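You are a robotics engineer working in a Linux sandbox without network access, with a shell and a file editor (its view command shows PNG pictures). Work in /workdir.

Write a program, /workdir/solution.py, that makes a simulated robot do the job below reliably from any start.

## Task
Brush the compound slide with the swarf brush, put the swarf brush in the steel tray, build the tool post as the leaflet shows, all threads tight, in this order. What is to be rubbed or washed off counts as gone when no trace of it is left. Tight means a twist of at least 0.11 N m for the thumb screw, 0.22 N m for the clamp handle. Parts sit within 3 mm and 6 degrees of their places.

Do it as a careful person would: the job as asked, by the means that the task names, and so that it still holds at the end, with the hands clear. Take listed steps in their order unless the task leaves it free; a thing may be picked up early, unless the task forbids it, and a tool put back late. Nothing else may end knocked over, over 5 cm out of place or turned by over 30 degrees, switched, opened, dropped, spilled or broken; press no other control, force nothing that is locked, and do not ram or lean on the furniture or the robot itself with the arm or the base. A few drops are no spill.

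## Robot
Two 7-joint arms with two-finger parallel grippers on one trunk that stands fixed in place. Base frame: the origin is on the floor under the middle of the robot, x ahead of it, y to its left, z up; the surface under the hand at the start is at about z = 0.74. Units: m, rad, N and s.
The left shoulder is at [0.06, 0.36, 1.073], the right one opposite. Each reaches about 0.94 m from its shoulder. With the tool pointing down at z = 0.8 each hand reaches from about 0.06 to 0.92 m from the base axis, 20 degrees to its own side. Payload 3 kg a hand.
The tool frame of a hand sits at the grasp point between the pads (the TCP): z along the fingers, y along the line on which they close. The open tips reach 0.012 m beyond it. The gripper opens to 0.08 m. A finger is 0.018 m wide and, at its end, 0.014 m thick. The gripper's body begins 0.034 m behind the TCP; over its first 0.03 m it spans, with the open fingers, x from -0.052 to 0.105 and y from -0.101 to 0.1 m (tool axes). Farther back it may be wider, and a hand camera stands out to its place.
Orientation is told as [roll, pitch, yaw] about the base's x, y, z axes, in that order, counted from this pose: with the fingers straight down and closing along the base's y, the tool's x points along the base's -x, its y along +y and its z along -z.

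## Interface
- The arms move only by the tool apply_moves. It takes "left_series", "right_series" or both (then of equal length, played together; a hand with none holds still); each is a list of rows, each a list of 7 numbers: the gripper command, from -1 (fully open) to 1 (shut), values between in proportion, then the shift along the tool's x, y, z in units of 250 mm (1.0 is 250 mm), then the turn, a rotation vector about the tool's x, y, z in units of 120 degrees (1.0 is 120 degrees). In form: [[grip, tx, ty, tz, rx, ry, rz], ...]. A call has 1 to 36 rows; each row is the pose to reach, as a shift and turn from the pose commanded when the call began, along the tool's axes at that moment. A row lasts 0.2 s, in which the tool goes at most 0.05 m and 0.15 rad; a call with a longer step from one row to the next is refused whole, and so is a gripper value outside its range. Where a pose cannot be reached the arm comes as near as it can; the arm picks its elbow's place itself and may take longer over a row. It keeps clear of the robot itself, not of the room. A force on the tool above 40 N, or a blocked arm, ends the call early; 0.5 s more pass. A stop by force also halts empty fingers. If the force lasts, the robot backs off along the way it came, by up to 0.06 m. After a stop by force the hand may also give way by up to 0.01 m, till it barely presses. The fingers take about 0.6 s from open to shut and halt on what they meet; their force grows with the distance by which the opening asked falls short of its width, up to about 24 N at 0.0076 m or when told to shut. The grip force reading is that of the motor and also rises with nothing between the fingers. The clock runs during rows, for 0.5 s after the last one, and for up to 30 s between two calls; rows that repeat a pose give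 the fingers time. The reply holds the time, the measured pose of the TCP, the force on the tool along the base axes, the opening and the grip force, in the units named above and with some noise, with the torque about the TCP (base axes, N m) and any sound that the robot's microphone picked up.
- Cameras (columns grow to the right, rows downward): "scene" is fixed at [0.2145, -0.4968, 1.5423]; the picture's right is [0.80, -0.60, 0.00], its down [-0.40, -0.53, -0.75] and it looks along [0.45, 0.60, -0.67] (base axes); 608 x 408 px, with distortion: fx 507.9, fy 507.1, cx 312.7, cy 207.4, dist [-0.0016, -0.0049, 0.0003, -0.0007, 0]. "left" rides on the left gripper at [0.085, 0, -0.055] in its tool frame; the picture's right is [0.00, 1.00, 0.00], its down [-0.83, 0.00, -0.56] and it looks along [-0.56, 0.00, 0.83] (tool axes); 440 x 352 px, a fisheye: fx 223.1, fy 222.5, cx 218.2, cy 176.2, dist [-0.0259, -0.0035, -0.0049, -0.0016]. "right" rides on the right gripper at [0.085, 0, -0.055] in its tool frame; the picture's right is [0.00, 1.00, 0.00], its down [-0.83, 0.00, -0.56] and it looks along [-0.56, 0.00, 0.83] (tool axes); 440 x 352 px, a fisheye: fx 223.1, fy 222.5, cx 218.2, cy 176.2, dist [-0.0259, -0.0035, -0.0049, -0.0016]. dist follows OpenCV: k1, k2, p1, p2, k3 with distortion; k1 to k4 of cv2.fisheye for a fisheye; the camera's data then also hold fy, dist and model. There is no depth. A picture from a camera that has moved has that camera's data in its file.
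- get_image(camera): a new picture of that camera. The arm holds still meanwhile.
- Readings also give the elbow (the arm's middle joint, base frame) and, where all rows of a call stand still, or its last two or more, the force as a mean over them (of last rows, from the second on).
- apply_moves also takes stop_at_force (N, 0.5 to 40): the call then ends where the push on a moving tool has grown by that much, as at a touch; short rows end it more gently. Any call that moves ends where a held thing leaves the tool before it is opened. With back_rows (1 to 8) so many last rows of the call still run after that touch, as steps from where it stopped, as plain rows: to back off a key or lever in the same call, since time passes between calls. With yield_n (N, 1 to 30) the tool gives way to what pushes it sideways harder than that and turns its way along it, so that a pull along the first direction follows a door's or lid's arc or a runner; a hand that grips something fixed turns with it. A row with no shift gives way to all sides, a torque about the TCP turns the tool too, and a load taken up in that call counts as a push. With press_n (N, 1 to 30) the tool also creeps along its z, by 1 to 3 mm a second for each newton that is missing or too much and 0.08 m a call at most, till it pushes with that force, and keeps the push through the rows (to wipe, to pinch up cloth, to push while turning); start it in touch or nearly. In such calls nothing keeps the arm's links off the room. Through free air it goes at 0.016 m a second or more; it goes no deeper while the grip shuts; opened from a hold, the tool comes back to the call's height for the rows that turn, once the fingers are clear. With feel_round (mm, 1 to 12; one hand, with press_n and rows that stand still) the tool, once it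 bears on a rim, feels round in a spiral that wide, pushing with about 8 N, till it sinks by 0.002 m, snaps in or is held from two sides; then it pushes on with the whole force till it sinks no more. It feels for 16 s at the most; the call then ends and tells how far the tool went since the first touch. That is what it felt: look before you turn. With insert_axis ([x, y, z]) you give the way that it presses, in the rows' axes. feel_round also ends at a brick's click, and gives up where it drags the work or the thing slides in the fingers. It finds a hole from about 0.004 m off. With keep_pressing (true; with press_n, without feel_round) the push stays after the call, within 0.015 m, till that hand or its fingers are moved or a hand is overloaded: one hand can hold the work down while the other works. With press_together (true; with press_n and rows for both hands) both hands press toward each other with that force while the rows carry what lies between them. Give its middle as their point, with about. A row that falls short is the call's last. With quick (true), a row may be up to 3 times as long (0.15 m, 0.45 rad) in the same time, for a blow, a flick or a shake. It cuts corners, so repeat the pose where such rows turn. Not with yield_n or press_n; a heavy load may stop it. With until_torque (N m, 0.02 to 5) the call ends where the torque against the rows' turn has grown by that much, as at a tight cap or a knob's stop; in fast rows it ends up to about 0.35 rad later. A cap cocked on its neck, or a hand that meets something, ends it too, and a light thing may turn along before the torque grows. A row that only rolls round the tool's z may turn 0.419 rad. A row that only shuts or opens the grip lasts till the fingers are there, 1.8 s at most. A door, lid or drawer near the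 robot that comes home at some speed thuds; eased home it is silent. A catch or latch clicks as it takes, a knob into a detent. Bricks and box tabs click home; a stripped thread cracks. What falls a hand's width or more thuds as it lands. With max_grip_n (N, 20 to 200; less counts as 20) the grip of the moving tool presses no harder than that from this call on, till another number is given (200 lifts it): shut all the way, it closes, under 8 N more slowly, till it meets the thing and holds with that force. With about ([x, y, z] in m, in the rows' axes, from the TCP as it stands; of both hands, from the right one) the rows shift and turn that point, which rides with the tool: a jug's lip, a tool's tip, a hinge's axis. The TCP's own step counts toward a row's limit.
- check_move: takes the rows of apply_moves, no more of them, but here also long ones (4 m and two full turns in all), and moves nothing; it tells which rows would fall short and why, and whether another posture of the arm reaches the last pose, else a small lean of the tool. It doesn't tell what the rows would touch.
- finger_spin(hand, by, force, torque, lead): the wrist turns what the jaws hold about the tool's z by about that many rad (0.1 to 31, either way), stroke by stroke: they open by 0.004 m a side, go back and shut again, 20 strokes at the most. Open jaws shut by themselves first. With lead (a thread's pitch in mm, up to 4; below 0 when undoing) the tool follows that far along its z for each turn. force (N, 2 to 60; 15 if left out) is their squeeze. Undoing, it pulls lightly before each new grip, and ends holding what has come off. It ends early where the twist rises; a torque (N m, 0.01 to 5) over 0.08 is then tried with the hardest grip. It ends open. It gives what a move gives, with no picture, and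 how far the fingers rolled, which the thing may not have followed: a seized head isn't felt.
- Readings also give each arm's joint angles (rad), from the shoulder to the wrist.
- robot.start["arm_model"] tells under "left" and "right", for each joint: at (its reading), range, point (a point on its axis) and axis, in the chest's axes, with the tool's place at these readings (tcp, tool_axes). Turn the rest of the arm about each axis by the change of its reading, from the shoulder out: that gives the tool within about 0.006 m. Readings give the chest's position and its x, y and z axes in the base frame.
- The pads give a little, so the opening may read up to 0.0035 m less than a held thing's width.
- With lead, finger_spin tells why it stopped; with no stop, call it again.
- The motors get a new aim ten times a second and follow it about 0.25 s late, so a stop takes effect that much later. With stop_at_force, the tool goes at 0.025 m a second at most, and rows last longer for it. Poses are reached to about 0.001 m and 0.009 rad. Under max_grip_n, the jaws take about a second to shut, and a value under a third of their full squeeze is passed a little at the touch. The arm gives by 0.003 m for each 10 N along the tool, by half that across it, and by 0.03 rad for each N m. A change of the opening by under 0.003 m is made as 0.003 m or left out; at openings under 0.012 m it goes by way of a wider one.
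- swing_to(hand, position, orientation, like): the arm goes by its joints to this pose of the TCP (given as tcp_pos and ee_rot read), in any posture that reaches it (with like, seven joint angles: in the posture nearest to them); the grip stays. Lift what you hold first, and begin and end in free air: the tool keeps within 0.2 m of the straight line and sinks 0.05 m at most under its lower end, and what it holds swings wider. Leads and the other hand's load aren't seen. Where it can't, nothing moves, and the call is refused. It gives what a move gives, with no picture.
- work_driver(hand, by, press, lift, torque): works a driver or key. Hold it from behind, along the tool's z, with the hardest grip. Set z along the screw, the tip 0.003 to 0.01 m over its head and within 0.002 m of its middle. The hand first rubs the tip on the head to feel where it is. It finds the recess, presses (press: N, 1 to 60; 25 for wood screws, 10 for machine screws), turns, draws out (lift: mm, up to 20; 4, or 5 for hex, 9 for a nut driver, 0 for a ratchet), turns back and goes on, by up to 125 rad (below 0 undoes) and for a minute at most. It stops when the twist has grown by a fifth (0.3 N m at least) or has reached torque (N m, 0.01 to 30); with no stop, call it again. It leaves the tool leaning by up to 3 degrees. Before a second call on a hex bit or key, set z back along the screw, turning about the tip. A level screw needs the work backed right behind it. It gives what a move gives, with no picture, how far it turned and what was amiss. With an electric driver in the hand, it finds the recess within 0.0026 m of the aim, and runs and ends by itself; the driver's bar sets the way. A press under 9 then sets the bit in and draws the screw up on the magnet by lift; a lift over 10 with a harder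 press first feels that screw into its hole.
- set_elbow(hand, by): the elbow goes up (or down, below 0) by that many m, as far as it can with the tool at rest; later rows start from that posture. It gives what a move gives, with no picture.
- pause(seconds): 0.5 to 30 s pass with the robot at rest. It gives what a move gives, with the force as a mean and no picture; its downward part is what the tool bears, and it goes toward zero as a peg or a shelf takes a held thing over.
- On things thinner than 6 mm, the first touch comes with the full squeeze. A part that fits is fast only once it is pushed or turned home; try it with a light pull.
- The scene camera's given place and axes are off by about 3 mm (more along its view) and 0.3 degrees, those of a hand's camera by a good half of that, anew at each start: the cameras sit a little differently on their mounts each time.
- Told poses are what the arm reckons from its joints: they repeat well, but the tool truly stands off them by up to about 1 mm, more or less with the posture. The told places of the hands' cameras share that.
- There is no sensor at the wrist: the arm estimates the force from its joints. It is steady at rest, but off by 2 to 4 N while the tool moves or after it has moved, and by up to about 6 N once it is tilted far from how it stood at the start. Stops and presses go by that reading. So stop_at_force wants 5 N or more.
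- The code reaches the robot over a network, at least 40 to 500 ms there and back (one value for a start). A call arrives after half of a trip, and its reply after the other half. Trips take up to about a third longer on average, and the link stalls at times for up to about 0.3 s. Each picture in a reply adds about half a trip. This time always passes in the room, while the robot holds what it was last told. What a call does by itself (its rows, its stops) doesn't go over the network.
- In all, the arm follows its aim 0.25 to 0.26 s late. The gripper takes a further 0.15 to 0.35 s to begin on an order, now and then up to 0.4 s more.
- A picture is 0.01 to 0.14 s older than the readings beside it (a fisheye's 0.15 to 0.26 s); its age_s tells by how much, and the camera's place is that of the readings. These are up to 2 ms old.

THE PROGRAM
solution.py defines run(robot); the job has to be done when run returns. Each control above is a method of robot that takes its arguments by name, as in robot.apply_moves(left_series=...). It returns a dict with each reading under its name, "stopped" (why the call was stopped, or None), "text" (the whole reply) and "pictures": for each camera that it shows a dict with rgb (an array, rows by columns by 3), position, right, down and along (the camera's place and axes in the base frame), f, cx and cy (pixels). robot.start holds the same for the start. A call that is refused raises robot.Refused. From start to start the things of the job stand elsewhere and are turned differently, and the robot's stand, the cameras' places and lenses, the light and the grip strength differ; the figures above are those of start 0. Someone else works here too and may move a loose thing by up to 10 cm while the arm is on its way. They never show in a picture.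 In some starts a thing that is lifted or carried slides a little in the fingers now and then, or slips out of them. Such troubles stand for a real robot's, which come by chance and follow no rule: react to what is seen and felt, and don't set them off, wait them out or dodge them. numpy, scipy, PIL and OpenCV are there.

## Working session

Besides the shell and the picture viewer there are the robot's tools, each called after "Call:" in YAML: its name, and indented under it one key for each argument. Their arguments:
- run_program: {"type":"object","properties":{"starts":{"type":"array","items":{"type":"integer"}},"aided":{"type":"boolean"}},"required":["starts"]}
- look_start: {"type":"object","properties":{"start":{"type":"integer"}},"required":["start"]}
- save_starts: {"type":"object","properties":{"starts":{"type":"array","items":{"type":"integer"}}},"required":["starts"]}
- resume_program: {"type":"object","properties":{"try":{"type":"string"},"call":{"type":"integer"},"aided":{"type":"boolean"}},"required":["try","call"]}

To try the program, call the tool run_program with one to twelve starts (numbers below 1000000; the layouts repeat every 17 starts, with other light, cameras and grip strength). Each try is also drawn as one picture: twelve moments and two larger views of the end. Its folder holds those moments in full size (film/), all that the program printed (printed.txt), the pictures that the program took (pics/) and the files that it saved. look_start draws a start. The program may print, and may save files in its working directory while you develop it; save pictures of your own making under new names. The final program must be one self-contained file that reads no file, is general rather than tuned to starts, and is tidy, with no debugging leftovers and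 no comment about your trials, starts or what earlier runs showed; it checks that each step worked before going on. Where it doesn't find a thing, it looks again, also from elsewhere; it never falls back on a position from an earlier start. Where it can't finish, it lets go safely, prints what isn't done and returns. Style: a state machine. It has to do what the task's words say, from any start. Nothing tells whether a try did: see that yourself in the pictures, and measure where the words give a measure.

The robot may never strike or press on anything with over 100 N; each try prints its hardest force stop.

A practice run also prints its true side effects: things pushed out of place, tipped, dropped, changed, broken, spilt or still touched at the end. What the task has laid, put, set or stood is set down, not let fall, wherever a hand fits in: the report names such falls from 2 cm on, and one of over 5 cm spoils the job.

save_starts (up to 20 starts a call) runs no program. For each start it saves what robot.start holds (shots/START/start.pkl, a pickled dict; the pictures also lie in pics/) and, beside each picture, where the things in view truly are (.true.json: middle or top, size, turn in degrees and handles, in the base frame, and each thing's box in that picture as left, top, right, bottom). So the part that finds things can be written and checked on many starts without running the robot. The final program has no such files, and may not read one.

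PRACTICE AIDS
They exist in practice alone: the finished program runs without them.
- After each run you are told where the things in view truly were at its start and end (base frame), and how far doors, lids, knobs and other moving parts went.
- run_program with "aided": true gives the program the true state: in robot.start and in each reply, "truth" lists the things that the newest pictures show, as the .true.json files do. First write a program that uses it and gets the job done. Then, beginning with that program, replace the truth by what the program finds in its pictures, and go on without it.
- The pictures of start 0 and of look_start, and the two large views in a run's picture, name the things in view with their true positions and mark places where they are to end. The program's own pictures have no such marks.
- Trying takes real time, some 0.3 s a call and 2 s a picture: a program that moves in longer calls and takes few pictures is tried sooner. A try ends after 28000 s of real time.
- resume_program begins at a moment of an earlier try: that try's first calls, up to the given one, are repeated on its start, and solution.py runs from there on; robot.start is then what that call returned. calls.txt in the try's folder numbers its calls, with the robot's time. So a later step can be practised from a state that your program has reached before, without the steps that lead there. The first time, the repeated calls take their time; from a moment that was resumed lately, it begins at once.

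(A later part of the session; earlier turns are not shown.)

Call:
run_program:
  starts: [57,65,37,39]
  aided: true

```text
start 57: the program ran to its end; ended at 1970 s after 830 calls; force stops 0; side effects: post screw on the floor; picture: runs/034_start57/film.png
truly, at the start (base frame, m): swarf brush middle [0.66, 0.3, 0.768], turned -90.0 degrees; compound slide middle [0.785, 0.097, 0.803], turned -145.0 degrees; post tray top [0.745, 0.437, 0.759], turned -90.0 degrees; centre sleeve middle [0.634, -0.258, 0.761], turned 60.0 degrees; tool turret middle [0.849, 0.268, 0.776], turned 169.0 degrees; blue turning tool middle [0.783, 0.347, 0.768], turned -90.0 degrees; red turning tool middle [0.782, -0.085, 0.768], turned 90.0 degrees; thrust washer middle [0.66, -0.143, 0.764], turned -90.0 degrees; spacing collar middle [0.587, 0.054, 0.752], turned 90.0 degrees; thumb screw middle [0.558, 0.098, 0.747], turned 10.0 degrees; thumb screw middle [0.699, -0.075, 0.762], turned 40.0 degrees; thumb screw middle [0.694, -0.191, 0.762], turned -157.0 degrees; thumb screw middle [0.594, 0.272, 0.755], turned 179.0 degrees; clamp handle middle [0.8, -0.16, 0.781], turned 0.0 degrees
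truly, at the end (base frame, m): swarf brush middle [0.715, 0.436, 0.766], turned 0.0 degrees; compound slide middle [0.785, 0.097, 0.803], turned -146.0 degrees; post tray top [0.745, 0.437, 0.759], turned -90.0 degrees; tool turret middle [0.836, 0.13, 0.802], turned 118.0 degrees; blue turning tool middle [0.857, 0.137, 0.798], turned -153.0 degrees; red turning tool middle [0.814, 0.123, 0.798], turned 26.0 degrees; thrust washer middle [0.66, -0.143, 0.764], turned -90.0 degrees; spacing collar middle [0.587, 0.054, 0.752], turned 90.0 degrees; thumb screw middle [0.826, 0.1, 0.825], turned 122.0 degrees; thumb screw middle [0.845, 0.161, 0.825], turned 23.0 degrees; thumb screw middle [0.866, 0.121, 0.825], turned 37.0 degrees; clamp handle middle [0.801, -0.16, 0.778], turned 1.0 degrees; steel tray middle [0.745, 0.437, 0.764], turned -90.0 degrees
truly, parts that move: green brush bristles turns from 0 (shut) to 50 (open) degrees: 0.6 at the start, -17.6 to 0.6 on the way, 0.5 at the end
fit: the thumb screw is no longer where it was
fit: the left arm was held up: stopped in row 6 (left hand): the held thing left the tool; the commanded pose is now the measured one
fit: the thumb screw is no longer where it was
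fit: no thumb screw is found
fit: no thumb screw is found
fit: no thumb screw is found
fit: no thumb screw is found
fit: no thumb screw is found
Not done: fit the thumb screw; screw in the thumb screw; align the blue tool; tighten the thumb screw; align the red tool; tighten the thumb screw; tighten the thumb screw; tighten the thumb screw; align the tool turret; fit the thrust washer; fit the spacing collar; fit the clamp handle; screw down the clamp handle; inspect the tool post

start 65: the program ran to its end; ended at 2557 s after 1145 calls; force stops 0; side effects: none; picture: runs/034_start65/film.png
truly, at the start (base frame, m): swarf brush middle [0.66, 0.3, 0.768], turned -90.0 degrees; compound slide middle [0.77, 0.074, 0.803], turned -90.0 degrees; post tray top [0.745, 0.437, 0.759], turned -90.0 degrees; index pin middle [0.607, 0.148, 0.765], turned -80.0 degrees; centre sleeve middle [0.783, -0.242, 0.776], turned -121.0 degrees; tool turret middle [0.764, 0.255, 0.776], turned -60.0 degrees; blue turning tool middle [0.783, 0.347, 0.768], turned -90.0 degrees; red turning tool middle [0.782, -0.085, 0.768], turned 90.0 degrees; thrust washer middle [0.66, -0.143, 0.764], turned -90.0 degrees; spacing collar middle [0.672, -0.263, 0.752], turned -1.0 degrees; thumb screw middle [0.868, 0.364, 0.762], turned -123.0 degrees; thumb screw middle [0.603, 0.074, 0.758], turned 147.0 degrees; thumb screw middle [0.855, 0.198, 0.762], turned 12.0 degrees; thumb screw middle [0.681, -0.006, 0.762], turned -105.0 degrees; clamp handle middle [0.8, -0.16, 0.781], turned 0.0 degrees; green brush bristles middle [0.66, 0.199, 0.769], turned to 0.6 degrees (shut 0.0, open 50.0)
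truly, at the end (base frame, m): swarf brush middle [0.718, 0.437, 0.766], turned 0.0 degrees; compound slide middle [0.77, 0.074, 0.803], turned -90.0 degrees; post tray top [0.745, 0.437, 0.759], turned -90.0 degrees; tool turret middle [0.771, 0.134, 0.802], turned -90.0 degrees; blue turning tool middle [0.775, 0.157, 0.798], turned -91.0 degrees; red turning tool middle [0.768, 0.112, 0.798], turned 90.0 degrees; spacing collar middle [0.771, 0.135, 0.834], turned 54.0 degrees; thumb screw middle [0.794, 0.112, 0.825], turned 125.0 degrees; thumb screw middle [0.749, 0.157, 0.825], turned -162.0 degrees; thumb screw middle [0.749, 0.112, 0.825], turned 152.0 degrees; clamp handle middle [0.796, 0.156, 0.868], turned 40.0 degrees; steel tray middle [0.745, 0.437, 0.764], turned -90.0 degrees
truly, parts that move: green brush bristles turns from 0 (shut) to 50 (open) degrees: 0.6 at the start, -18.1 to 0.6 on the way, 0.5 at the end
fit: the index pin has given way in the fingers
fit: the right arm was held up: stopped in row 3 (right hand): the held thing left the tool; the commanded pose is now the measured one
fit: the thumb screw is no longer where it was
fit: the right arm was held up: stopped in row 6 (right hand): the held thing left the tool; the commanded pose is now the measured one
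The job is done.

start 37: the program ran to its end; ended at 2356 s after 942 calls; force stops 0; side effects: none; picture: runs/034_start37/film.png
truly, at the start (base frame, m): swarf brush middle [0.66, 0.15, 0.768], turned -90.0 degrees; compound slide middle [0.77, -0.076, 0.803], turned -90.0 degrees; post tray top [0.745, 0.287, 0.759], turned -90.0 degrees; index pin middle [0.622, -0.191, 0.765], turned -44.0 degrees; centre sleeve middle [0.756, -0.368, 0.776], turned -51.0 degrees; tool turret middle [0.736, 0.08, 0.776], turned -175.0 degrees; blue turning tool middle [0.783, 0.197, 0.768], turned -90.0 degrees; red turning tool middle [0.782, -0.235, 0.768], turned 90.0 degrees; thrust washer middle [0.66, -0.293, 0.764], turned -90.0 degrees; spacing collar middle [0.856, -0.084, 0.762], turned -163.0 degrees; thumb screw middle [0.876, -0.22, 0.762], turned -24.0 degrees; thumb screw middle [0.864, -0.142, 0.762], turned -77.0 degrees; thumb screw middle [0.663, 0.011, 0.762], turned -49.0 degrees; thumb screw middle [0.624, -0.047, 0.762], turned -21.0 degrees; clamp handle middle [0.8, -0.31, 0.781], turned 0.0 degrees; steel tray middle [0.745, 0.287, 0.764], turned -90.0 degrees
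truly, at the end (base frame, m): swarf brush middle [0.717, 0.285, 0.766], turned -1.0 degrees; compound slide middle [0.77, -0.075, 0.803], turned -90.0 degrees; post tray top [0.745, 0.287, 0.759], turned -90.0 degrees; centre sleeve middle [0.77, -0.015, 0.802], turned -28.0 degrees; tool turret middle [0.771, -0.015, 0.802], turned 89.0 degrees; blue turning tool middle [0.773, 0.007, 0.798], turned -91.0 degrees; red turning tool middle [0.767, -0.038, 0.798], turned 88.0 degrees; thrust washer middle [0.771, -0.015, 0.825], turned -28.0 degrees; spacing collar middle [0.771, -0.015, 0.834], turned -68.0 degrees; thumb screw middle [0.748, -0.038, 0.825], turned -76.0 degrees; thumb screw middle [0.793, -0.038, 0.825], turned -106.0 degrees; thumb screw middle [0.794, 0.007, 0.825], turned 100.0 degrees; thumb screw middle [0.749, 0.007, 0.825], turned 136.0 degrees; clamp handle middle [0.769, 0.018, 0.868], turned 92.0 degrees
truly, parts that move: green brush bristles turns from 0 (shut) to 50 (open) degrees: 0.6 at the start, -22 to 0.6 on the way, 0.5 at the end
fit: the thumb screw is no longer where it was
fit: the right arm was held up: stopped in row 4 (right hand): the held thing left the tool; the commanded pose is now the measured one
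The job is done.

start 39: the program ran to its end; ended at 2419 s after 1026 calls; force stops 0; side effects: none; picture: runs/034_start39/film.png
truly, at the start (base frame, m): swarf brush middle [0.66, 0.3, 0.768], turned -90.0 degrees; compound slide middle [0.77, 0.074, 0.803], turned -90.0 degrees; post tray top [0.745, 0.437, 0.759], turned -90.0 degrees; centre sleeve middle [0.874, 0.077, 0.776], turned -131.0 degrees; tool turret middle [0.851, 0.245, 0.776], turned -26.0 degrees; blue turning tool middle [0.783, 0.347, 0.768], turned -90.0 degrees; red turning tool middle [0.782, -0.085, 0.768], turned 90.0 degrees; thrust washer middle [0.66, -0.143, 0.764], turned -90.0 degrees; spacing collar middle [0.708, 0.011, 0.762], turned 6.0 degrees; thumb screw middle [0.597, 0.018, 0.755], turned 175.0 degrees; thumb screw middle [0.589, -0.182, 0.747], turned -146.0 degrees; thumb screw middle [0.717, -0.114, 0.762], turned -142.0 degrees; thumb screw middle [0.857, -0.303, 0.747], turned 58.0 degrees; clamp handle middle [0.8, -0.16, 0.781], turned 0.0 degrees
truly, at the end (base frame, m): swarf brush middle [0.72, 0.436, 0.766], turned 0.0 degrees; compound slide middle [0.77, 0.074, 0.803], turned -90.0 degrees; post tray top [0.745, 0.436, 0.759], turned -90.0 degrees; tool turret middle [0.771, 0.135, 0.802], turned -90.0 degrees; blue turning tool middle [0.774, 0.157, 0.798], turned -90.0 degrees; red turning tool middle [0.767, 0.11, 0.798], turned 87.0 degrees; spacing collar middle [0.77, 0.134, 0.834], turned -156.0 degrees; thumb screw middle [0.793, 0.157, 0.825], turned -93.0 degrees; thumb screw middle [0.748, 0.157, 0.825], turned -146.0 degrees; thumb screw middle [0.793, 0.112, 0.825], turned -113.0 degrees; thumb screw middle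 [0.748, 0.112, 0.825], turned -98.0 degrees; clamp handle middle [0.798, 0.153, 0.868], turned 34.0 degrees; steel tray middle [0.745, 0.436, 0.764], turned -90.0 degrees
truly, parts that move: green brush bristles turns from 0 (shut) to 50 (open) degrees: 0.6 at the start, -18.6 to 0.6 on the way, 0.5 at the end
fit: the thumb screw is no longer where it was
align: the red tool does not stay in its place
fit: the spacing collar is not between the fingers as meant
The job is done.
```

```bash
cd /workdir; ls; ls src tools; wc -l src/*; ls runs | tail -12
```

```text
data
pics
runs
shots
solution.py
src
start0
tools
view
src:
a_geometry.py
b_things.py
c_camera.py
d_fit.py
e_hand.py
f_find.py
g_arm.py
h_plan.py
i_bench.py
j_eyes.py
k_work.py
l_job.py

tools:
__pycache__
build.py
cam.py
cat.py
dev.py
ed.py
ex.py
holds.py
hooks.py
lg.sh
lint.py
mc.py
meas.py
mv.py
plan.py
show.py
sw.py
track.py
truth.py
turns.py
   237 src/a_geometry.py
   137 src/b_things.py
   150 src/c_camera.py
    91 src/d_fit.py
    34 src/e_hand.py
   286 src/f_find.py
   241 src/g_arm.py
   277 src/h_plan.py
   136 src/i_bench.py
   169 src/j_eyes.py
   328 src/k_work.py
   306 src/l_job.py
  2392 total
032_start46
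032_start47
032_start48
032_start49
033_start37
033_start39
033_start57
033_start65
034_start37
034_start39
034_start57
034_start65
```

```bash
cd /workdir; cat src/g*.py src/h*.py src/i*.py
```

```text
# ---------------------------------------------------------------- the arms

TOUCH = 6.5


def pose_of(position, axes):
    pose = shift(*np.array(position) * 1000)
    pose[:3, :3] = Rotation.from_matrix(np.transpose(axes)).as_matrix()
    return pose


class Chain:
    """An arm's joints, to tell beforehand what it reaches and where its wrist will be."""

    def __init__(self, model, chest):
        self.at, (self.low, self.high) = np.array(model['at']), np.array(model['range']).T
        self.points = apply(chest, np.array(model['point']) * 1000)
        self.axes = unit(np.array(model['axis'])) @ chest[:3, :3].T
        self.tool = chest @ pose_of(model['tcp'], model['tool_axes'])

    def forward(self, joints):
        """For each row of joint angles: the tool's pose, and the points and axes of the joints."""
        turned, moved, points, axes = np.tile(np.eye(3), (len(joints), 1, 1)), 0, [], []
        for point, axis, angle in zip(self.points, self.axes, (joints - self.at).T[:, :, None, None]):
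            points.append(turned @ point + moved)
            axes.append(turned @ axis)
            cross = np.cross(np.eye(3), axis)
            turned = turned @ (np.eye(3) + np.sin(angle) * cross + (1 - np.cos(angle)) * (cross @ cross))
            moved = points[-1] - turned @ point
        poses = np.tile(np.eye(4), (len(joints), 1, 1))
        poses[:, :3, :3], poses[:, :3, 3] = turned, moved
        return poses @ self.tool, np.stack(points, 1), np.stack(axes, 1)

    def solve(self, poses):
        """Joint angles with the elbow up for each pose, and their strain: 0 at ease, infinite out of reach."""
        def bearing(vectors):
            return np.arctan2(vectors[..., 1], vectors[..., 0])

        joints = np.tile(self.at * (1, 0, 0, 0, 0, 0, 1) + (0, 0.8, 0, 1.3, 0, 1.0, 0), (len(poses), 1))
        swing = bearing(poses[:, :3, 3] - self.points[0]) - bearing(self.tool[:3, 3] - self.points[0])
        roll = bearing(poses[:, :2, 0] + poses[:, 1::-1, 1] * (-1, 1)) - bearing(self.tool[:3, 0])
        joints[:, 0] += swing * self.axes[0, 2]
        joints[:, 6] += (roll - swing) * self.axes[6, 2]
        for elbow_play in [0] * 6 + [0.4] * 8:
            reached, points, axes = self.forward(joints)
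            turning = np.cross(reached[:, :3, :3], poses[:, :3, :3], axis=1).sum(2) / 2
            error, play = np.c_[(poses - reached)[:, :3, 3] / 300, turning], np.array([1, 1, elbow_play, 1, 1, 1, 1])
            slopes = np.dstack([np.cross(axes, reached[:, None, :3, 3] - points) / 300, axes]) * play[:, None]
            stiffness = slopes @ np.swapaxes(slopes, 1, 2) + 3e-4 * np.eye(7)
            step = np.linalg.solve(stiffness, slopes @ error[..., None])[..., 0] * play
            joints += step / np.maximum(np.abs(step).max(1, keepdims=True) / 0.5, 1)
            joints[:, 3] = np.maximum(joints[:, 3], 0.58)
        middle = (self.low[6] + self.high[6]) / 2
        joints[:, 6] = (joints[:, 6] - middle + np.pi) % (2 * np.pi) + middle - np.pi
        room = np.minimum(joints - self.low, self.high - joints).min(1)
        strain = np.maximum(0.6 - room, 0) * 1.5 + np.maximum(0.95 - joints[:, 3], 0) * 5
        return joints, np.where((norm(error) < 0.002) & (room > 0.15), strain, np.inf)

    def wrist_points(self, joints):
        """Points round the underside of the wrist and the forearm."""
        _, points, axes = self.forward(joints)
        elbow, wrist, flange = points[:, 3], points[:, 4], points[:, 6]
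        behind = flange + axes[:, 6] * dot(wrist - flange, axes[:, 6])[:, None]
        middles = np.stack([behind, wrist, 0.75 * wrist + 0.25 * elbow, (wrist + elbow) / 2], 1)
        shell = np.vstack([-UP] + [circle(1, 0.55) * np.sin(slope) - UP * np.cos(slope) for slope in (0.6, 1.1)])
        return (middles[:, :, None] + 62 * shell).reshape(len(joints), -1, 3)


def between(start, end, stride):
    """Poses after start up to end, at most a stride and a slight turn apart."""
    step = step_between(start, end)
    count = int(max(norm(step[:3]) / stride, norm(step[3:]) / 0.12)) + 1
    return [nudged(start, step * (i + 1) / count) for i in range(count)]


class Arm:
    """One arm with its readings, its camera and the thing that it holds."""

    def __init__(self, robot, side):
        self.robot, self.side, start = robot, side, robot.start
        self.chain = Chain(start['arm_model'][side], pose_of(start['chest position'], start['chest axes']))
        self.lens = Lens(start['pictures'][side])
        self.offset, self.pads = np.eye(4), np.zeros(3)
        self.load = self.grasped = self.hold = self.width = self.square = self.aim = None
        self.read(start)
        self.asked = min(self.opening, WIDE_OPEN)
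        self.mount = inv(self.told) @ self.view(start['pictures'][side]).told

    def read(self, reply):
        position, angles, self.joints, self.force, self.torque, opening = (
            np.array(reply[f'{self.side}_{name}'])
            for name in ('tcp_pos', 'ee_rot', 'joint angles', 'force', 'wrist_torque', 'opening'))
        self.told = pose_of(position, (Rotation.from_euler('xyz', angles).as_matrix() * (-1, 1, -1)).T)
        self.opening, self.stopped, self.text = float(opening) * 1000, reply['stopped'], reply['text']
        if self.aim is None or self.stopped or 'is now the measured' in self.text or 'out of reach' in self.text:
            self.aim = self.told
        if self.load:
            self.load.pose = self.pose @ self.hold

    @property
    def pose(self):
        """Where the fingers truly are."""
        return self.told @ self.offset

    def view(self, picture=None):
        picture = picture or self.robot.get_image(camera=self.side)['pictures'][self.side]
        return View(picture, self.lens, Thing(hand_kind(self.opening), self.pose))

    def play(self, poses, openings=(), **options):
        """Go through the poses and any openings, one to a row; tell whether nothing stopped the arm.

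        Rows count from the commanded pose, which is reckoned along and drawn toward the readings in free moves.
        """
        poses, openings = list(poses), iter(openings)
        while poses:
            rows, start = [], self.aim
            while poses and len(rows) < 36:
                step = step_between(np.eye(4), inv(start) @ poses[0] @ inv(self.offset))
                if rows and norm(step[3:]) > 2.9:
                    break
                self.asked = next(openings, self.asked)
                rows.append([1 - 2 * self.asked / WIDE_OPEN, *step[:3] / 250, *step[3:] / np.radians(120)])
                self.aim = poses.pop(0) @ inv(self.offset)
            try:
                self.read(self.robot.apply_moves(**{f'{self.side}_series': np.array(rows).tolist()}, **options))
            except self.robot.Refused as refusal:
                self.aim = start
                raise Setback(f'a move was refused: {refusal}') from refusal
            if self.stopped or poses and 'out of reach' in self.text:
                return False
        if not options:
            lag = step_between(self.aim, self.told)
            trace('   lag', lag) if norm(lag[:3]) > 2.5 else None
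            self.aim = nudged(self.aim, lag * np.repeat([1 - 1.2 / max(norm(lag[:3]), 1.7), 0.3], 3))
        return True

    def short_of(self, pose):
        return norm((self.pose - pose)[:3, 3])

    def follow(self, poses, slack=4, openings=()):
        """Go through the poses, and make sure of ending within the slack of the last."""
        free = self.play(poses, openings)
        if free and slack < self.short_of(poses[-1]) < 20:
            free = self.play(self.path(poses[-1:]))
        if not free or self.short_of(poses[-1]) > slack:
            raise Setback(f'the {self.side} arm was held up: {self.stopped or "it fell short"}')

    def path(self, corners, stride=35):
        """The poses that go straight from corner to corner and come to rest."""
        poses = [self.pose]
        for corner in corners:
            poses += between(poses[-1], corner, stride) + [corner]
        return poses[1:] + poses[-1:]

    def move(self, *corners, stride=35, slack=4):
        self.follow(self.path(corners, stride), slack)

    def feel(self, goal, stride, force=TOUCH):
        """Go slowly toward the goal, but stop at a touch; tell whether there was none."""
        return self.play(self.path([goal], stride), stop_at_force=force)

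    def rest(self, rows=3, **options):
        self.play([self.aim @ self.offset] * rows, **options)

    def set_opening(self, opening):
        self.asked = float(np.clip(opening, 0, WIDE_OPEN))
        self.rest(2)

    def holds(self, width):
        """Whether the shut fingers stand as they do on a thing of this width, which dents the pads a little."""
        return width - 3.5 < self.opening < width + 0.3

    def points(self):
        """Points all round the hand and its load, in the tool frame."""
        points = [BODY_POINTS, finger_points(min(self.opening, self.asked), max(self.opening, self.asked))]
        if self.load:
            points.append(apply(self.hold, self.load.kind.skin[0][thinned(len(self.load.kind.skin[0]), 200)]))
        return np.vstack(points)

    def clear_heights(self, poses, terrain):
        """The height for each pose from which on hand and load pass well over everything."""
        points = apply(poses, self.points())
        return poses[..., 2, 3] + (terrain.height(points, 12) - points[..., 2]).max(-1) + 14

    def raised(self, pose, terrain, least=0):
        """The pose raised by the least given, and further if it takes that to be clear of everything."""
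        return shift(z=max(self.clear_heights(pose, terrain) - pose[2, 3], least)) @ pose

    def vantage(self, points, terrain):
        """A pose, tilted as the hand is now, from which its camera sees the points well past fingers and load."""
        middle, eye = points.mean(0), self.mount[:3, 3]
        aim = point_in(self.pose @ self.mount, 150 * UP)
        places = spread_over(range(-120, 121, 20), range(-120, 121, 20), 0, range(-90, 91, 45))
        poses = shift(*middle) @ places @ shift(*-aim) @ self.pose
        poses[:, 2, 3] = np.maximum(poses[:, 2, 3], self.clear_heights(poses, terrain))
        rays = apply(inv(poses), points) - eye
        pixels = self.lens.project(rays @ self.mount[:3, :3])
        shown = sample(self.lens.usable.astype(np.float32), pixels + 0.1 * (pixels - self.lens.centre)) > 0.99
        for shape in hand_kind(self.opening).shapes + Thing(self.load.kind, self.hold).shapes():
            near, far = replace(shape, half=shape.half + 4).span(eye, unit(rays))
            shown &= (near > far) | (far < 0)
        back = point_in(poses, eye)[:, None] - points
        for way in (10, 20, 30, 45, 60):
            passing = points + way * unit(back)
            shown &= terrain.height(passing) < passing[..., 2]
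        merit = shown.mean(1) ** 6 * (150 / norm(rays) * np.sqrt(np.clip(unit(back)[..., 2], 0, 0.8))).mean(1)
        return poses[np.argmax(merit - 0.1 * self.chain.solve(poses)[1])]

    def mind_elbow(self, terrain):
        """Bring the elbow back up, high above the bench, if it has wandered far aside."""
        pose = shift(z=70) @ self.raised(self.pose, terrain)
        told = pose @ inv(self.offset)
        (joints,), (strain,) = self.chain.solve(told[None])
        if abs(joints[2] - self.joints[2]) < 0.6 or np.isinf(strain):
            return
        self.move(pose, slack=40)
        angles = Rotation.from_matrix(told[:3, :3] * (-1, 1, -1)).as_euler('xyz')
        trace('elbow', self.joints, joints)
        with suppress(self.robot.Refused):
            self.read(self.robot.swing_to(hand=self.side, position=(told[:3, 3] / 1000).tolist(),
                                          orientation=angles.tolist(), like=joints.tolist()))
            self.aim = self.told
            trace('swung', self.joints, self.short_of(pose))

    def travel(self, goal, terrain, slack=4):
        """Up, over and down to the goal, turning the way round that the joints allow."""
        self.mind_elbow(terrain)
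        (joints,), _ = self.chain.solve(goal[None])
        shares = np.linspace(0, 1, 61)[:, None]
        path = self.chain.forward(self.joints + shares * (joints - self.joints))[0]
        path[:, :3, 3] = self.pose[:3, 3] + shares * (goal - self.pose)[:3, 3]
        path[0], path[-1] = self.pose, goal
        path[:, 2, 3] = np.maximum(path[:, 2, 3], self.clear_heights(path, terrain).max())
        steps = np.array([step_between(*pair) for pair in zip(path, path[1:])])
        rows = np.r_[0, np.maximum(norm(steps[:, :3]) / 40, norm(steps[:, 3:]) / 0.13).cumsum()]
        marks = np.interp(np.linspace(0, rows[-1], int(rows[-1]) + 2)[1:], rows, np.arange(61)).clip(0, 59.999)
        over = [nudged(path[int(mark)], steps[int(mark)] * (mark % 1)) for mark in marks]
        up, down = between(self.pose, path[0], 25), between(path[-1], goal, 30)
        self.follow(up + up[-1:] + over + over[-1:] + down + [goal] * 2, slack)


# ---------------------------------------------------------------- choosing grasps and ways

@dataclass
class Pinch:
    """Two opposite faces to hold a thing by, along the y of this pose; half is their size along x and z."""
    pose: np.ndarray
    width: float
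    half: tuple
    cost: float = 0.0


TOOL_PINCHES = [Pinch(shift(x), 12, (7, 6)) for x in (-44, 0, 43)]
PINCHES = {
    BRUSH: [Pinch(shift(-28), 17.8, (12, 4.5)), Pinch(shift(-56), 17.8, (6, 4.5), 2), Pinch(shift(-84), 20, (6, 4.5), 3),
            Pinch(shift(30), 38, (10, 6.5), 4)],
    PIN: [Pinch(shift(), 8, (0, 10)), Pinch(turn('x', 90), 21, (3, 3), 3)],
    SLEEVE: [Pinch(shift(), 20, (0, 20)), Pinch(turn('x', 90), 42, (9, 9), 3)],
    TURRET: [Pinch(shift(z=14), 58, (28, 7))],
    RED_TOOL: TOOL_PINCHES,
    BLUE_TOOL: TOOL_PINCHES,
    SCREW: [Pinch(shift(), 18, (0, 5.5)), Pinch(shift(z=-19), 7.5, (0, 12), 3),
            Pinch(shift(-6.3) @ turn('y', -90) @ turn('z', 90), 12, (3.5, 2.4), 3),
            Pinch(shift(z=-35.5) @ turn('y', -80.2) @ shift(20.5) @ turn('z', 90), 44, (2.5, 3), 6)],
    WASHER: [Pinch(shift(), 26, (1, 2))],
    COLLAR: [Pinch(shift(), 24, (0, 7)), Pinch(turn('x', 90), 14, (9, 9), 3)],
    HANDLE: [Pinch(turn('z', angle), 28, (0, 17), abs(angle) / 150) for angle in (0, 35, -35, 65, -65, 78, -78, 90)]
    + [Pinch(turn('x', 90), 36, (10, 10), 3)],
}
SLANTS = (5, 12, 20, 30, 37, 45, 52, 60, 75, 90, 105, 120, 135, 150, 165)
DEPTHS = (0, 3, 5.5, 7.5, 9, 10.5, 12, 13.5, 15, 16.5)
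SPINS = np.array([turn('z', -angle) for angle in range(0, 360, 15)])


@dataclass
class Grasps:
    """Poses of the hand in a thing's frame, the widths that it meets there, and how poor each hold is."""
    poses: np.ndarray
    widths: np.ndarray
    costs: np.ndarray


def pinch_grasps(kind, pinch, awkward):
    along = pinch.pose[2, 2] > 0.5
    slants = [0] + [side * slant for slant in SLANTS for side in (-1, 1) if slant <= 90 or kind is SCREW and along]
< truncated lines 288-361 >
... room = np.zeros(len(hands))
    for width in np.unique(widths):
        some = np.flatnonzero(np.isfinite(cost) & (widths == width))
        points = apply(hands[some], finger_points(width, width + 5))
        room[some] = room_for(points, terrain, (1, 2, 4, 7), [-0.5] * 4)
        cost[some] += np.interp(room[some], (1, 2, 4, 7), (2.5, 1, 0.3, 0), left=np.inf)
        cost[some] += np.interp((points[..., 2] - terrain.height(points, 1)).min(1), (0, 1, 3), (1.5, 0.5, 0))
    for some in np.array_split(np.flatnonzero(np.isfinite(cost)), len(hands) // 3000 + 1):
        clear = room_for(apply(hands[some], BODY_POINTS), terrain, (2, 7), (2, 6))
        cost[some] += np.interp(clear, (2, 7), (1.5, 0), left=np.inf)
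    some = np.flatnonzero(np.isfinite(cost))
    costs, rolls = np.full((len(arms), len(hands)), np.inf), np.zeros((len(arms), len(hands)))
    for i, arm in enumerate(arms if len(some) else []):
        joints, strain = arm.chain.solve(hands[some])
        clear = room_for(arm.chain.wrist_points(joints), terrain, [12], [5]) > 0
        costs[i, some], rolls[i, some] = np.where(clear, cost[some] + strain, np.inf), joints[:, 6]
    return costs, room, rolls


class Table:
    """The cost of having the hand at a place, by arm, grasp and pose of the place.

    With a skew the hand is turned off by that angle about the vertical, and closing it turns the thing after it.
    """

    def __init__(self, place, grasps, terrain, arms, skew=0):
        self.hands = place.anchor.pose @ place.poses @ grasps.poses[:, None]
        self.hands[..., :3, :3] = turn('z', skew)[:3, :3] @ self.hands[..., :3, :3]
        shape = self.hands.shape[:2]
        widths, self.costs = np.repeat(grasps.widths + abs(skew) / 2, shape[1]), 0
        for reach in dict.fromkeys((*place.reaches, place.aside, (0, 0, 0))):
            hands = shift(*place.anchor.pose[:3, :3] @ reach) @ self.hands
            costs, room, rolls = appraise(hands.reshape(-1, 4, 4), widths, terrain, arms)
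            self.costs = np.maximum(self.costs, costs.reshape(-1, *shape) + abs(skew) / 8)
        self.openings = np.minimum(widths + 4 + room * 1.3, WIDE_OPEN).reshape(shape)
        self.rolls, self.runs = rolls.reshape(-1, *shape), np.zeros(self.costs.shape, int)
        if place.threaded:
            self.weigh_runs()

    def weigh_runs(self):
        """Count how many poses on the hand can turn from each, and favour the long runs."""
        going, worst = np.isfinite(self.costs), self.costs
        for ahead in range(1, 13):
            later, jump = np.roll(self.costs, -ahead, 2), np.roll(self.rolls, -ahead, 2) - np.roll(self.rolls, 1 - ahead, 2)
            going = going & (later < self.costs + 1.6) & (np.abs(jump) < 1)
            self.runs, worst = self.runs + going, np.where(going, np.maximum(worst, later), worst)
        self.costs = np.where(self.runs > 1, worst + 12 / (self.runs + 1), np.inf)


def cheapest(costs):
    index = np.unravel_index(np.argmin(costs), costs.shape)
    return costs[index], index


@dataclass
class Pick:
    """The arm, the pose and the opening to come with; the thing's pose in the hand and its width afterwards."""
    arm: Arm
    hand: np.ndarray
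    opening: float
    hold: np.ndarray
    width: float


@dataclass
class Drop:
    """The place and its pose to put a thing at, and the opening to let go with.

    The hand may be stopped short of it by the lift, and can turn the thing on from there by the run.
    """
    route: 'Route'
    place: Place
    local: np.ndarray
    opening: float
    lift: float
    run: float

    @property
    def pose(self):
        return self.place.anchor.pose @ self.local


class Route:
    """The ways for a thing to its goal, directly or by setting it down at stops and taking it anew."""
    HOP, GOOD_ENOUGH, DEAD_END = 3.0, 4.0, 50.0
    LIFTS = (0, 2, 5, 10, 16)

    def __init__(self, kind, goal, stops, terrain, arms, doubt):
        self.kind, self.goal, self.stops, self.terrain, self.arms = kind, goal, stops, terrain, arms
        self.doubt = doubt
        self.consider(grasps_of(kind))

    def consider(self, grasps):
        self.grasps, self.flaws = grasps, grasps.costs + self.doubt(len(self.arms), len(grasps.costs))
        self.arrival = self.table(self.goal).costs.min(2)
        if self.goal.then:
            self.arrival += np.minimum(self.table(self.goal.then).costs.min(2), self.HOP)
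        vars(self).pop('onward', None)

    def table(self, place):
        return Table(place, self.grasps, self.terrain, self.arms)

    @cached_property
    def onward(self):
        """The least cost to the goal by arm and grasp, and for each stop that of going on from each of its poses."""
        tables = {stop: self.table(stop).costs for stop in self.stops}
        ahead, onward = self.arrival, {}
        for _ in range(3):
            for stop, costs in tables.items():
                leaving = (costs + (self.flaws + ahead)[..., None]).min((0, 1)) + self.HOP + 1.5 * stop.bare
                onward[stop] = np.where(alike(self.kind, stop.poses), leaving, np.inf).min(1)
            ahead = np.min([ahead] + [(costs + onward[stop]).min(2) for stop, costs in tables.items()], 0)
        return ahead, onward

    def pick(self, thing):
        """The best way to take the thing."""
        offers = []
        for skew in (0, 15, -15, 30, -30) if thing.kind.repeat == 0 else (0,):
            table = Table(Place(thing, symmetries(thing.kind)), self.grasps, self.terrain, self.arms, skew)
            costs = table.costs + self.flaws[..., None]
            for i, arm in enumerate(self.arms):
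                costs[i] += 0.1 * np.abs(table.rolls[i] - arm.joints[6])
            cost, index = cheapest(costs + self.arrival[..., None])
            if not cost < costs.min() + self.GOOD_ENOUGH:
                cost, index = cheapest(costs + np.minimum(self.onward[0], self.DEAD_END)[..., None])
            offers.append((cost, index, table))
            if np.isfinite(cost) and costs[index] < self.GOOD_ENOUGH:
                break
        cost, (arm, grasp, variant), table = min(offers, key=lambda offer: offer[0])
        cramped = cost > self.DEAD_END or table.costs[arm, grasp, variant] > self.GOOD_ENOUGH
        if cramped and self.grasps is grasps_of(self.kind):
            self.consider(grasps_of(self.kind, awkward=True))
            return self.pick(thing)
        if np.isinf(cost):
            raise Setback(f'no way is found to take the {thing.kind.name}')
        trace('pick', thing.kind.name, self.arms[arm].side, 'cost', cost, 'at pick', table.costs[arm, grasp, variant], 'flaw', self.flaws[arm, grasp], 'arrival', self.arrival[arm, grasp], 'tilt', angle_between(table.hands[grasp, variant][:3, 2], -UP), 'grasp', self.grasps.poses[grasp][:3, 3], self.grasps.poses[grasp][:3, 2], self.grasps.widths[grasp], table.openings[grasp, variant])
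        return Pick(self.arms[arm], table.hands[grasp, variant], table.openings[grasp, variant],
                    inv(self.grasps.poses[grasp]), self.grasps.widths[grasp])

    def drop(self, arm):
        """Where this arm, with the hold that it has, does best to put the thing."""
        grasp = Grasps(inv(arm.hold)[None], np.array([arm.width]), np.zeros(1))

        def offer(place, onward, lift):
            raised = replace(place, poses=shift(z=lift) @ place.poses)
            table = Table(raised, grasp, self.terrain, [arm])
            cost, index = cheapest(table.costs + onward + lift + 0.1 * np.abs(table.rolls - arm.joints[6]))
            return cost, Drop(self, place, place.poses[index[2]], table.openings[index[1:]], lift, 15 * table.runs[index])

        offers = [offer(self.goal, 0, lift) for lift in self.LIFTS[:2 if self.goal.catches else None] if arm.square]
        if min((cost for cost, _ in offers), default=np.inf) > self.GOOD_ENOUGH + 2:
            offers += [offer(stop, np.minimum(onward, self.DEAD_END), lift) for stop, onward in self.onward[1].items()
                       for lift in self.LIFTS if arm.square or stop.bare]
        cost, drop = min(offers, key=lambda offer: offer[0], default=(np.inf, None))
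        if np.isinf(cost):
            raise Setback(f'no place is found to put the {arm.load.kind.name}')
        trace('drop', 'goal' if drop.place is self.goal else 'stop', cost, drop.pose[:3, 3], 'tilt', angle_between((drop.pose @ inv(arm.hold))[:3, 2], -UP), 'run', drop.run, 'lift', drop.lift)
        return drop


# ---------------------------------------------------------------- what is known of the bench

TIERS = ([TRAY, SLIDE, BRUSH, RED_TOOL, BLUE_TOOL], [TURRET], [HANDLE], [SLEEVE, WASHER, COLLAR, PIN] + [SCREW] * 4)
SWARF = np.array([-63.0, 0, 0])
BRUSH_TIP, BRUSH_SLOPE, BRUSH_DIP, DIPS = (98, 0, -6), 30, 13, (0, 0, 3, 6, 9, 9)
STROKES = [(lane, way) for lane, way in zip((0, 0, -9, -9, 9, 9, 0, 0), (25, -25) * 4)]


@dataclass(eq=False)
class Seat:
    """Where a part belongs, in the frame of the thing that carries it, and how it gets there.

    A threaded part stops short of its seat, and takes about so many turns to reach the twist (N m) that it needs.
    """
    kind: Kind
    carrier: Kind
    pose: np.ndarray
    catches: tuple = ()
    aside: float = 0.0
    short: float = 0.0
    turns: float = 0.0
    twist: float = 0.0


SEATS = [
    Seat(PIN, SLIDE, shift(*PIN_HOLE, -2), (12.5,)),
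    Seat(SLEEVE, SLIDE, shift(z=20.5), (70.5,)),
    Seat(TURRET, SLIDE, shift(z=21), (70.5, 41, 8.5)),
    Seat(RED_TOOL, TURRET, shift(-22.5, 0, -4) @ turn('z', 90), aside=-18),
    Seat(BLUE_TOOL, TURRET, shift(22.5, 0, -4) @ turn('z', -90), aside=18),
    *(Seat(SCREW, TURRET, shift(*at, 37.7), (14,), short=5, turns=4, twist=0.11) for at in SCREW_HOLES),
    Seat(WASHER, SLIDE, shift(z=44), (25.5,), short=3),
    Seat(COLLAR, SLIDE, shift(z=53), (24.5,)),
    Seat(HANDLE, SLIDE, shift(z=78), (3.6,), short=7.4, turns=4, twist=0.22),
]


class Bench:
    """The board, the leaflet and the loose things; fitted holds the parts that sit in their seats."""

    def __init__(self, board, leaflet):
        self.board, self.leaflet = board, leaflet
        self.things, self.fitted = [], {}

    def the(self, kind):
        thing = next((thing for thing in self.things if thing.kind is kind), None)
        if thing is None:
            raise Setback(f'the {kind.name} is not found')
        return thing

    def spare(self, kind):
        return [thing for thing in self.things if thing.kind is kind and thing not in self.fitted.values()]

    def scene(self, *without):
        fixed = [self.board, Thing(TABLE, self.board.pose), self.leaflet]
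        return fixed + [thing for thing in self.things if thing not in without]

    def terrain(self, *without):
        return Terrain(self.board.place, self.scene(*without))

    def seat_pose(self, seat):
        return self.the(seat.carrier).pose @ seat.pose

    def in_tray(self, brush):
        points = apply(inv(self.the(TRAY).pose) @ brush.pose, BRUSH.skin[0])
        return np.all(np.abs(points) < (136, 37, 26))

    def group(self, carrier):
        """A thing with all the parts that are fitted to it."""
        parts = [part for seat, part in self.fitted.items() if seat.carrier is carrier.kind]
        return [carrier] + [thing for part in parts for thing in self.group(part)]

    def whole(self, carrier):
        """A thing and the parts that are fitted to it, as one."""
        group = self.group(carrier)
        if len(group) == 1:
            return Thing(carrier.kind, carrier.pose)
        shapes = [shape.moved(inv(carrier.pose)) for thing in group for shape in thing.shapes()]
        return Thing(Kind(carrier.kind.name, shapes, 4), carrier.pose)

    def move(self, carrier, pose):
        change = pose @ inv(carrier.pose)
        for thing in self.group(carrier):
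            thing.pose = change @ thing.pose

    def goal(self, seat):
        """The place for a part to be let down to, which for a threaded one is where the thread begins."""
        turns = SPINS if seat.twist else symmetries(seat.kind)
        poses = shift(z=seat.short) @ seat.pose @ turns
        return Place(self.the(seat.carrier), poses, seat.catches, aside=(seat.aside, 0, 0),
                     keyed=seat.kind is TURRET, threaded=seat.kind is HANDLE)

    def sweep(self, terrain):
        """The place of the brush in the middle of the swarf, in each heading that keeps its strokes off all else."""
        slide, corners = self.the(SLIDE), tuple((x, y, -DIPS[-1]) for x, y in STROKES[2:6])
        poses = shift(*SWARF - BRUSH_DIP * UP) @ SPINS @ turn('y', BRUSH_SLOPE) @ inv(shift(*BRUSH_TIP))
        points = np.concatenate([apply(slide.pose @ shift(*corner) @ poses, BRUSH.skin[0]) for corner in corners], 1)
        clear = room_for(points + DIPS[-1] * UP, terrain, [7], [-BRUSH_DIP - 2]) > 0
        return Place(slide, poses[clear & (np.abs(poses[:, 0, 0]) < 0.3)], reaches=corners, then=self.tray_place())

    def tray_place(self):
        return Place(self.the(TRAY), shift(z=11) @ SPINS[::12])

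    def stands(self, thing):
        """The free holes and pegs for a thing."""
        others = [other.place for other in self.things if other is not thing]
        catches = {SCREW: (15,), PIN: (7.5,), WASHER: (), HANDLE: (8,)}.get(thing.kind, (8,))
        return [Place(self.board, stand @ (SPINS if thing.kind is HANDLE else symmetries(thing.kind)), catches)
                for stand in STANDS.get(thing.kind, [])
                if all(norm(point_in(self.board.pose, stand[:3, 3]) - other) > 24 for other in others)]

    def bare_spots(self, terrain):
        """The barest spot on either half of the board, in the board's frame."""
        spots = np.dstack([*np.mgrid[-140:141:4.0, -360:361:4.0], np.zeros((71, 181))])
        bare = np.abs(terrain.height(apply(self.board.pose, spots), 2) - self.board.place[2]) < 1
        room = 4 * ndimage.distance_transform_edt(np.pad(bare, 1))[1:-1, 1:-1]
        merit = np.minimum(room, 55) - 0.15 * np.maximum(spots[..., 0], 0) - 0.03 * np.abs(spots[..., 1])
        return [spots[half][merit[half].argmax()] for half in (spots[..., 1] > 0, spots[..., 1] < 0)]

    def clearings(self, kind, terrain):
        """Places for a thing to rest on the bare spots."""
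        places = []
        for spot, rest in itertools.product(self.bare_spots(terrain), kind.rests or LYING):
            rolls = SPINS[:1] if rest in (0, 180, *LYING) else SPINS[::12]
            poses = np.concatenate(SPINS[:, None] @ tilted(rest) @ rolls)
            lowest = apply(poses[0], kind.creases[:, 0])[:, 2].min()
            poses = shift(*spot - lowest * UP) @ poses
            poses = poses[room_for(apply(self.board.pose @ poses, kind.skin[0]), terrain, [7], [-1.5]) > 0]
            if len(poses) and rest != 180:
                places.append(Place(self.board, poses, bare=True))
        return places

    def stops(self, thing, terrain):
        return self.stands(thing) + self.clearings(thing.kind, terrain)
```

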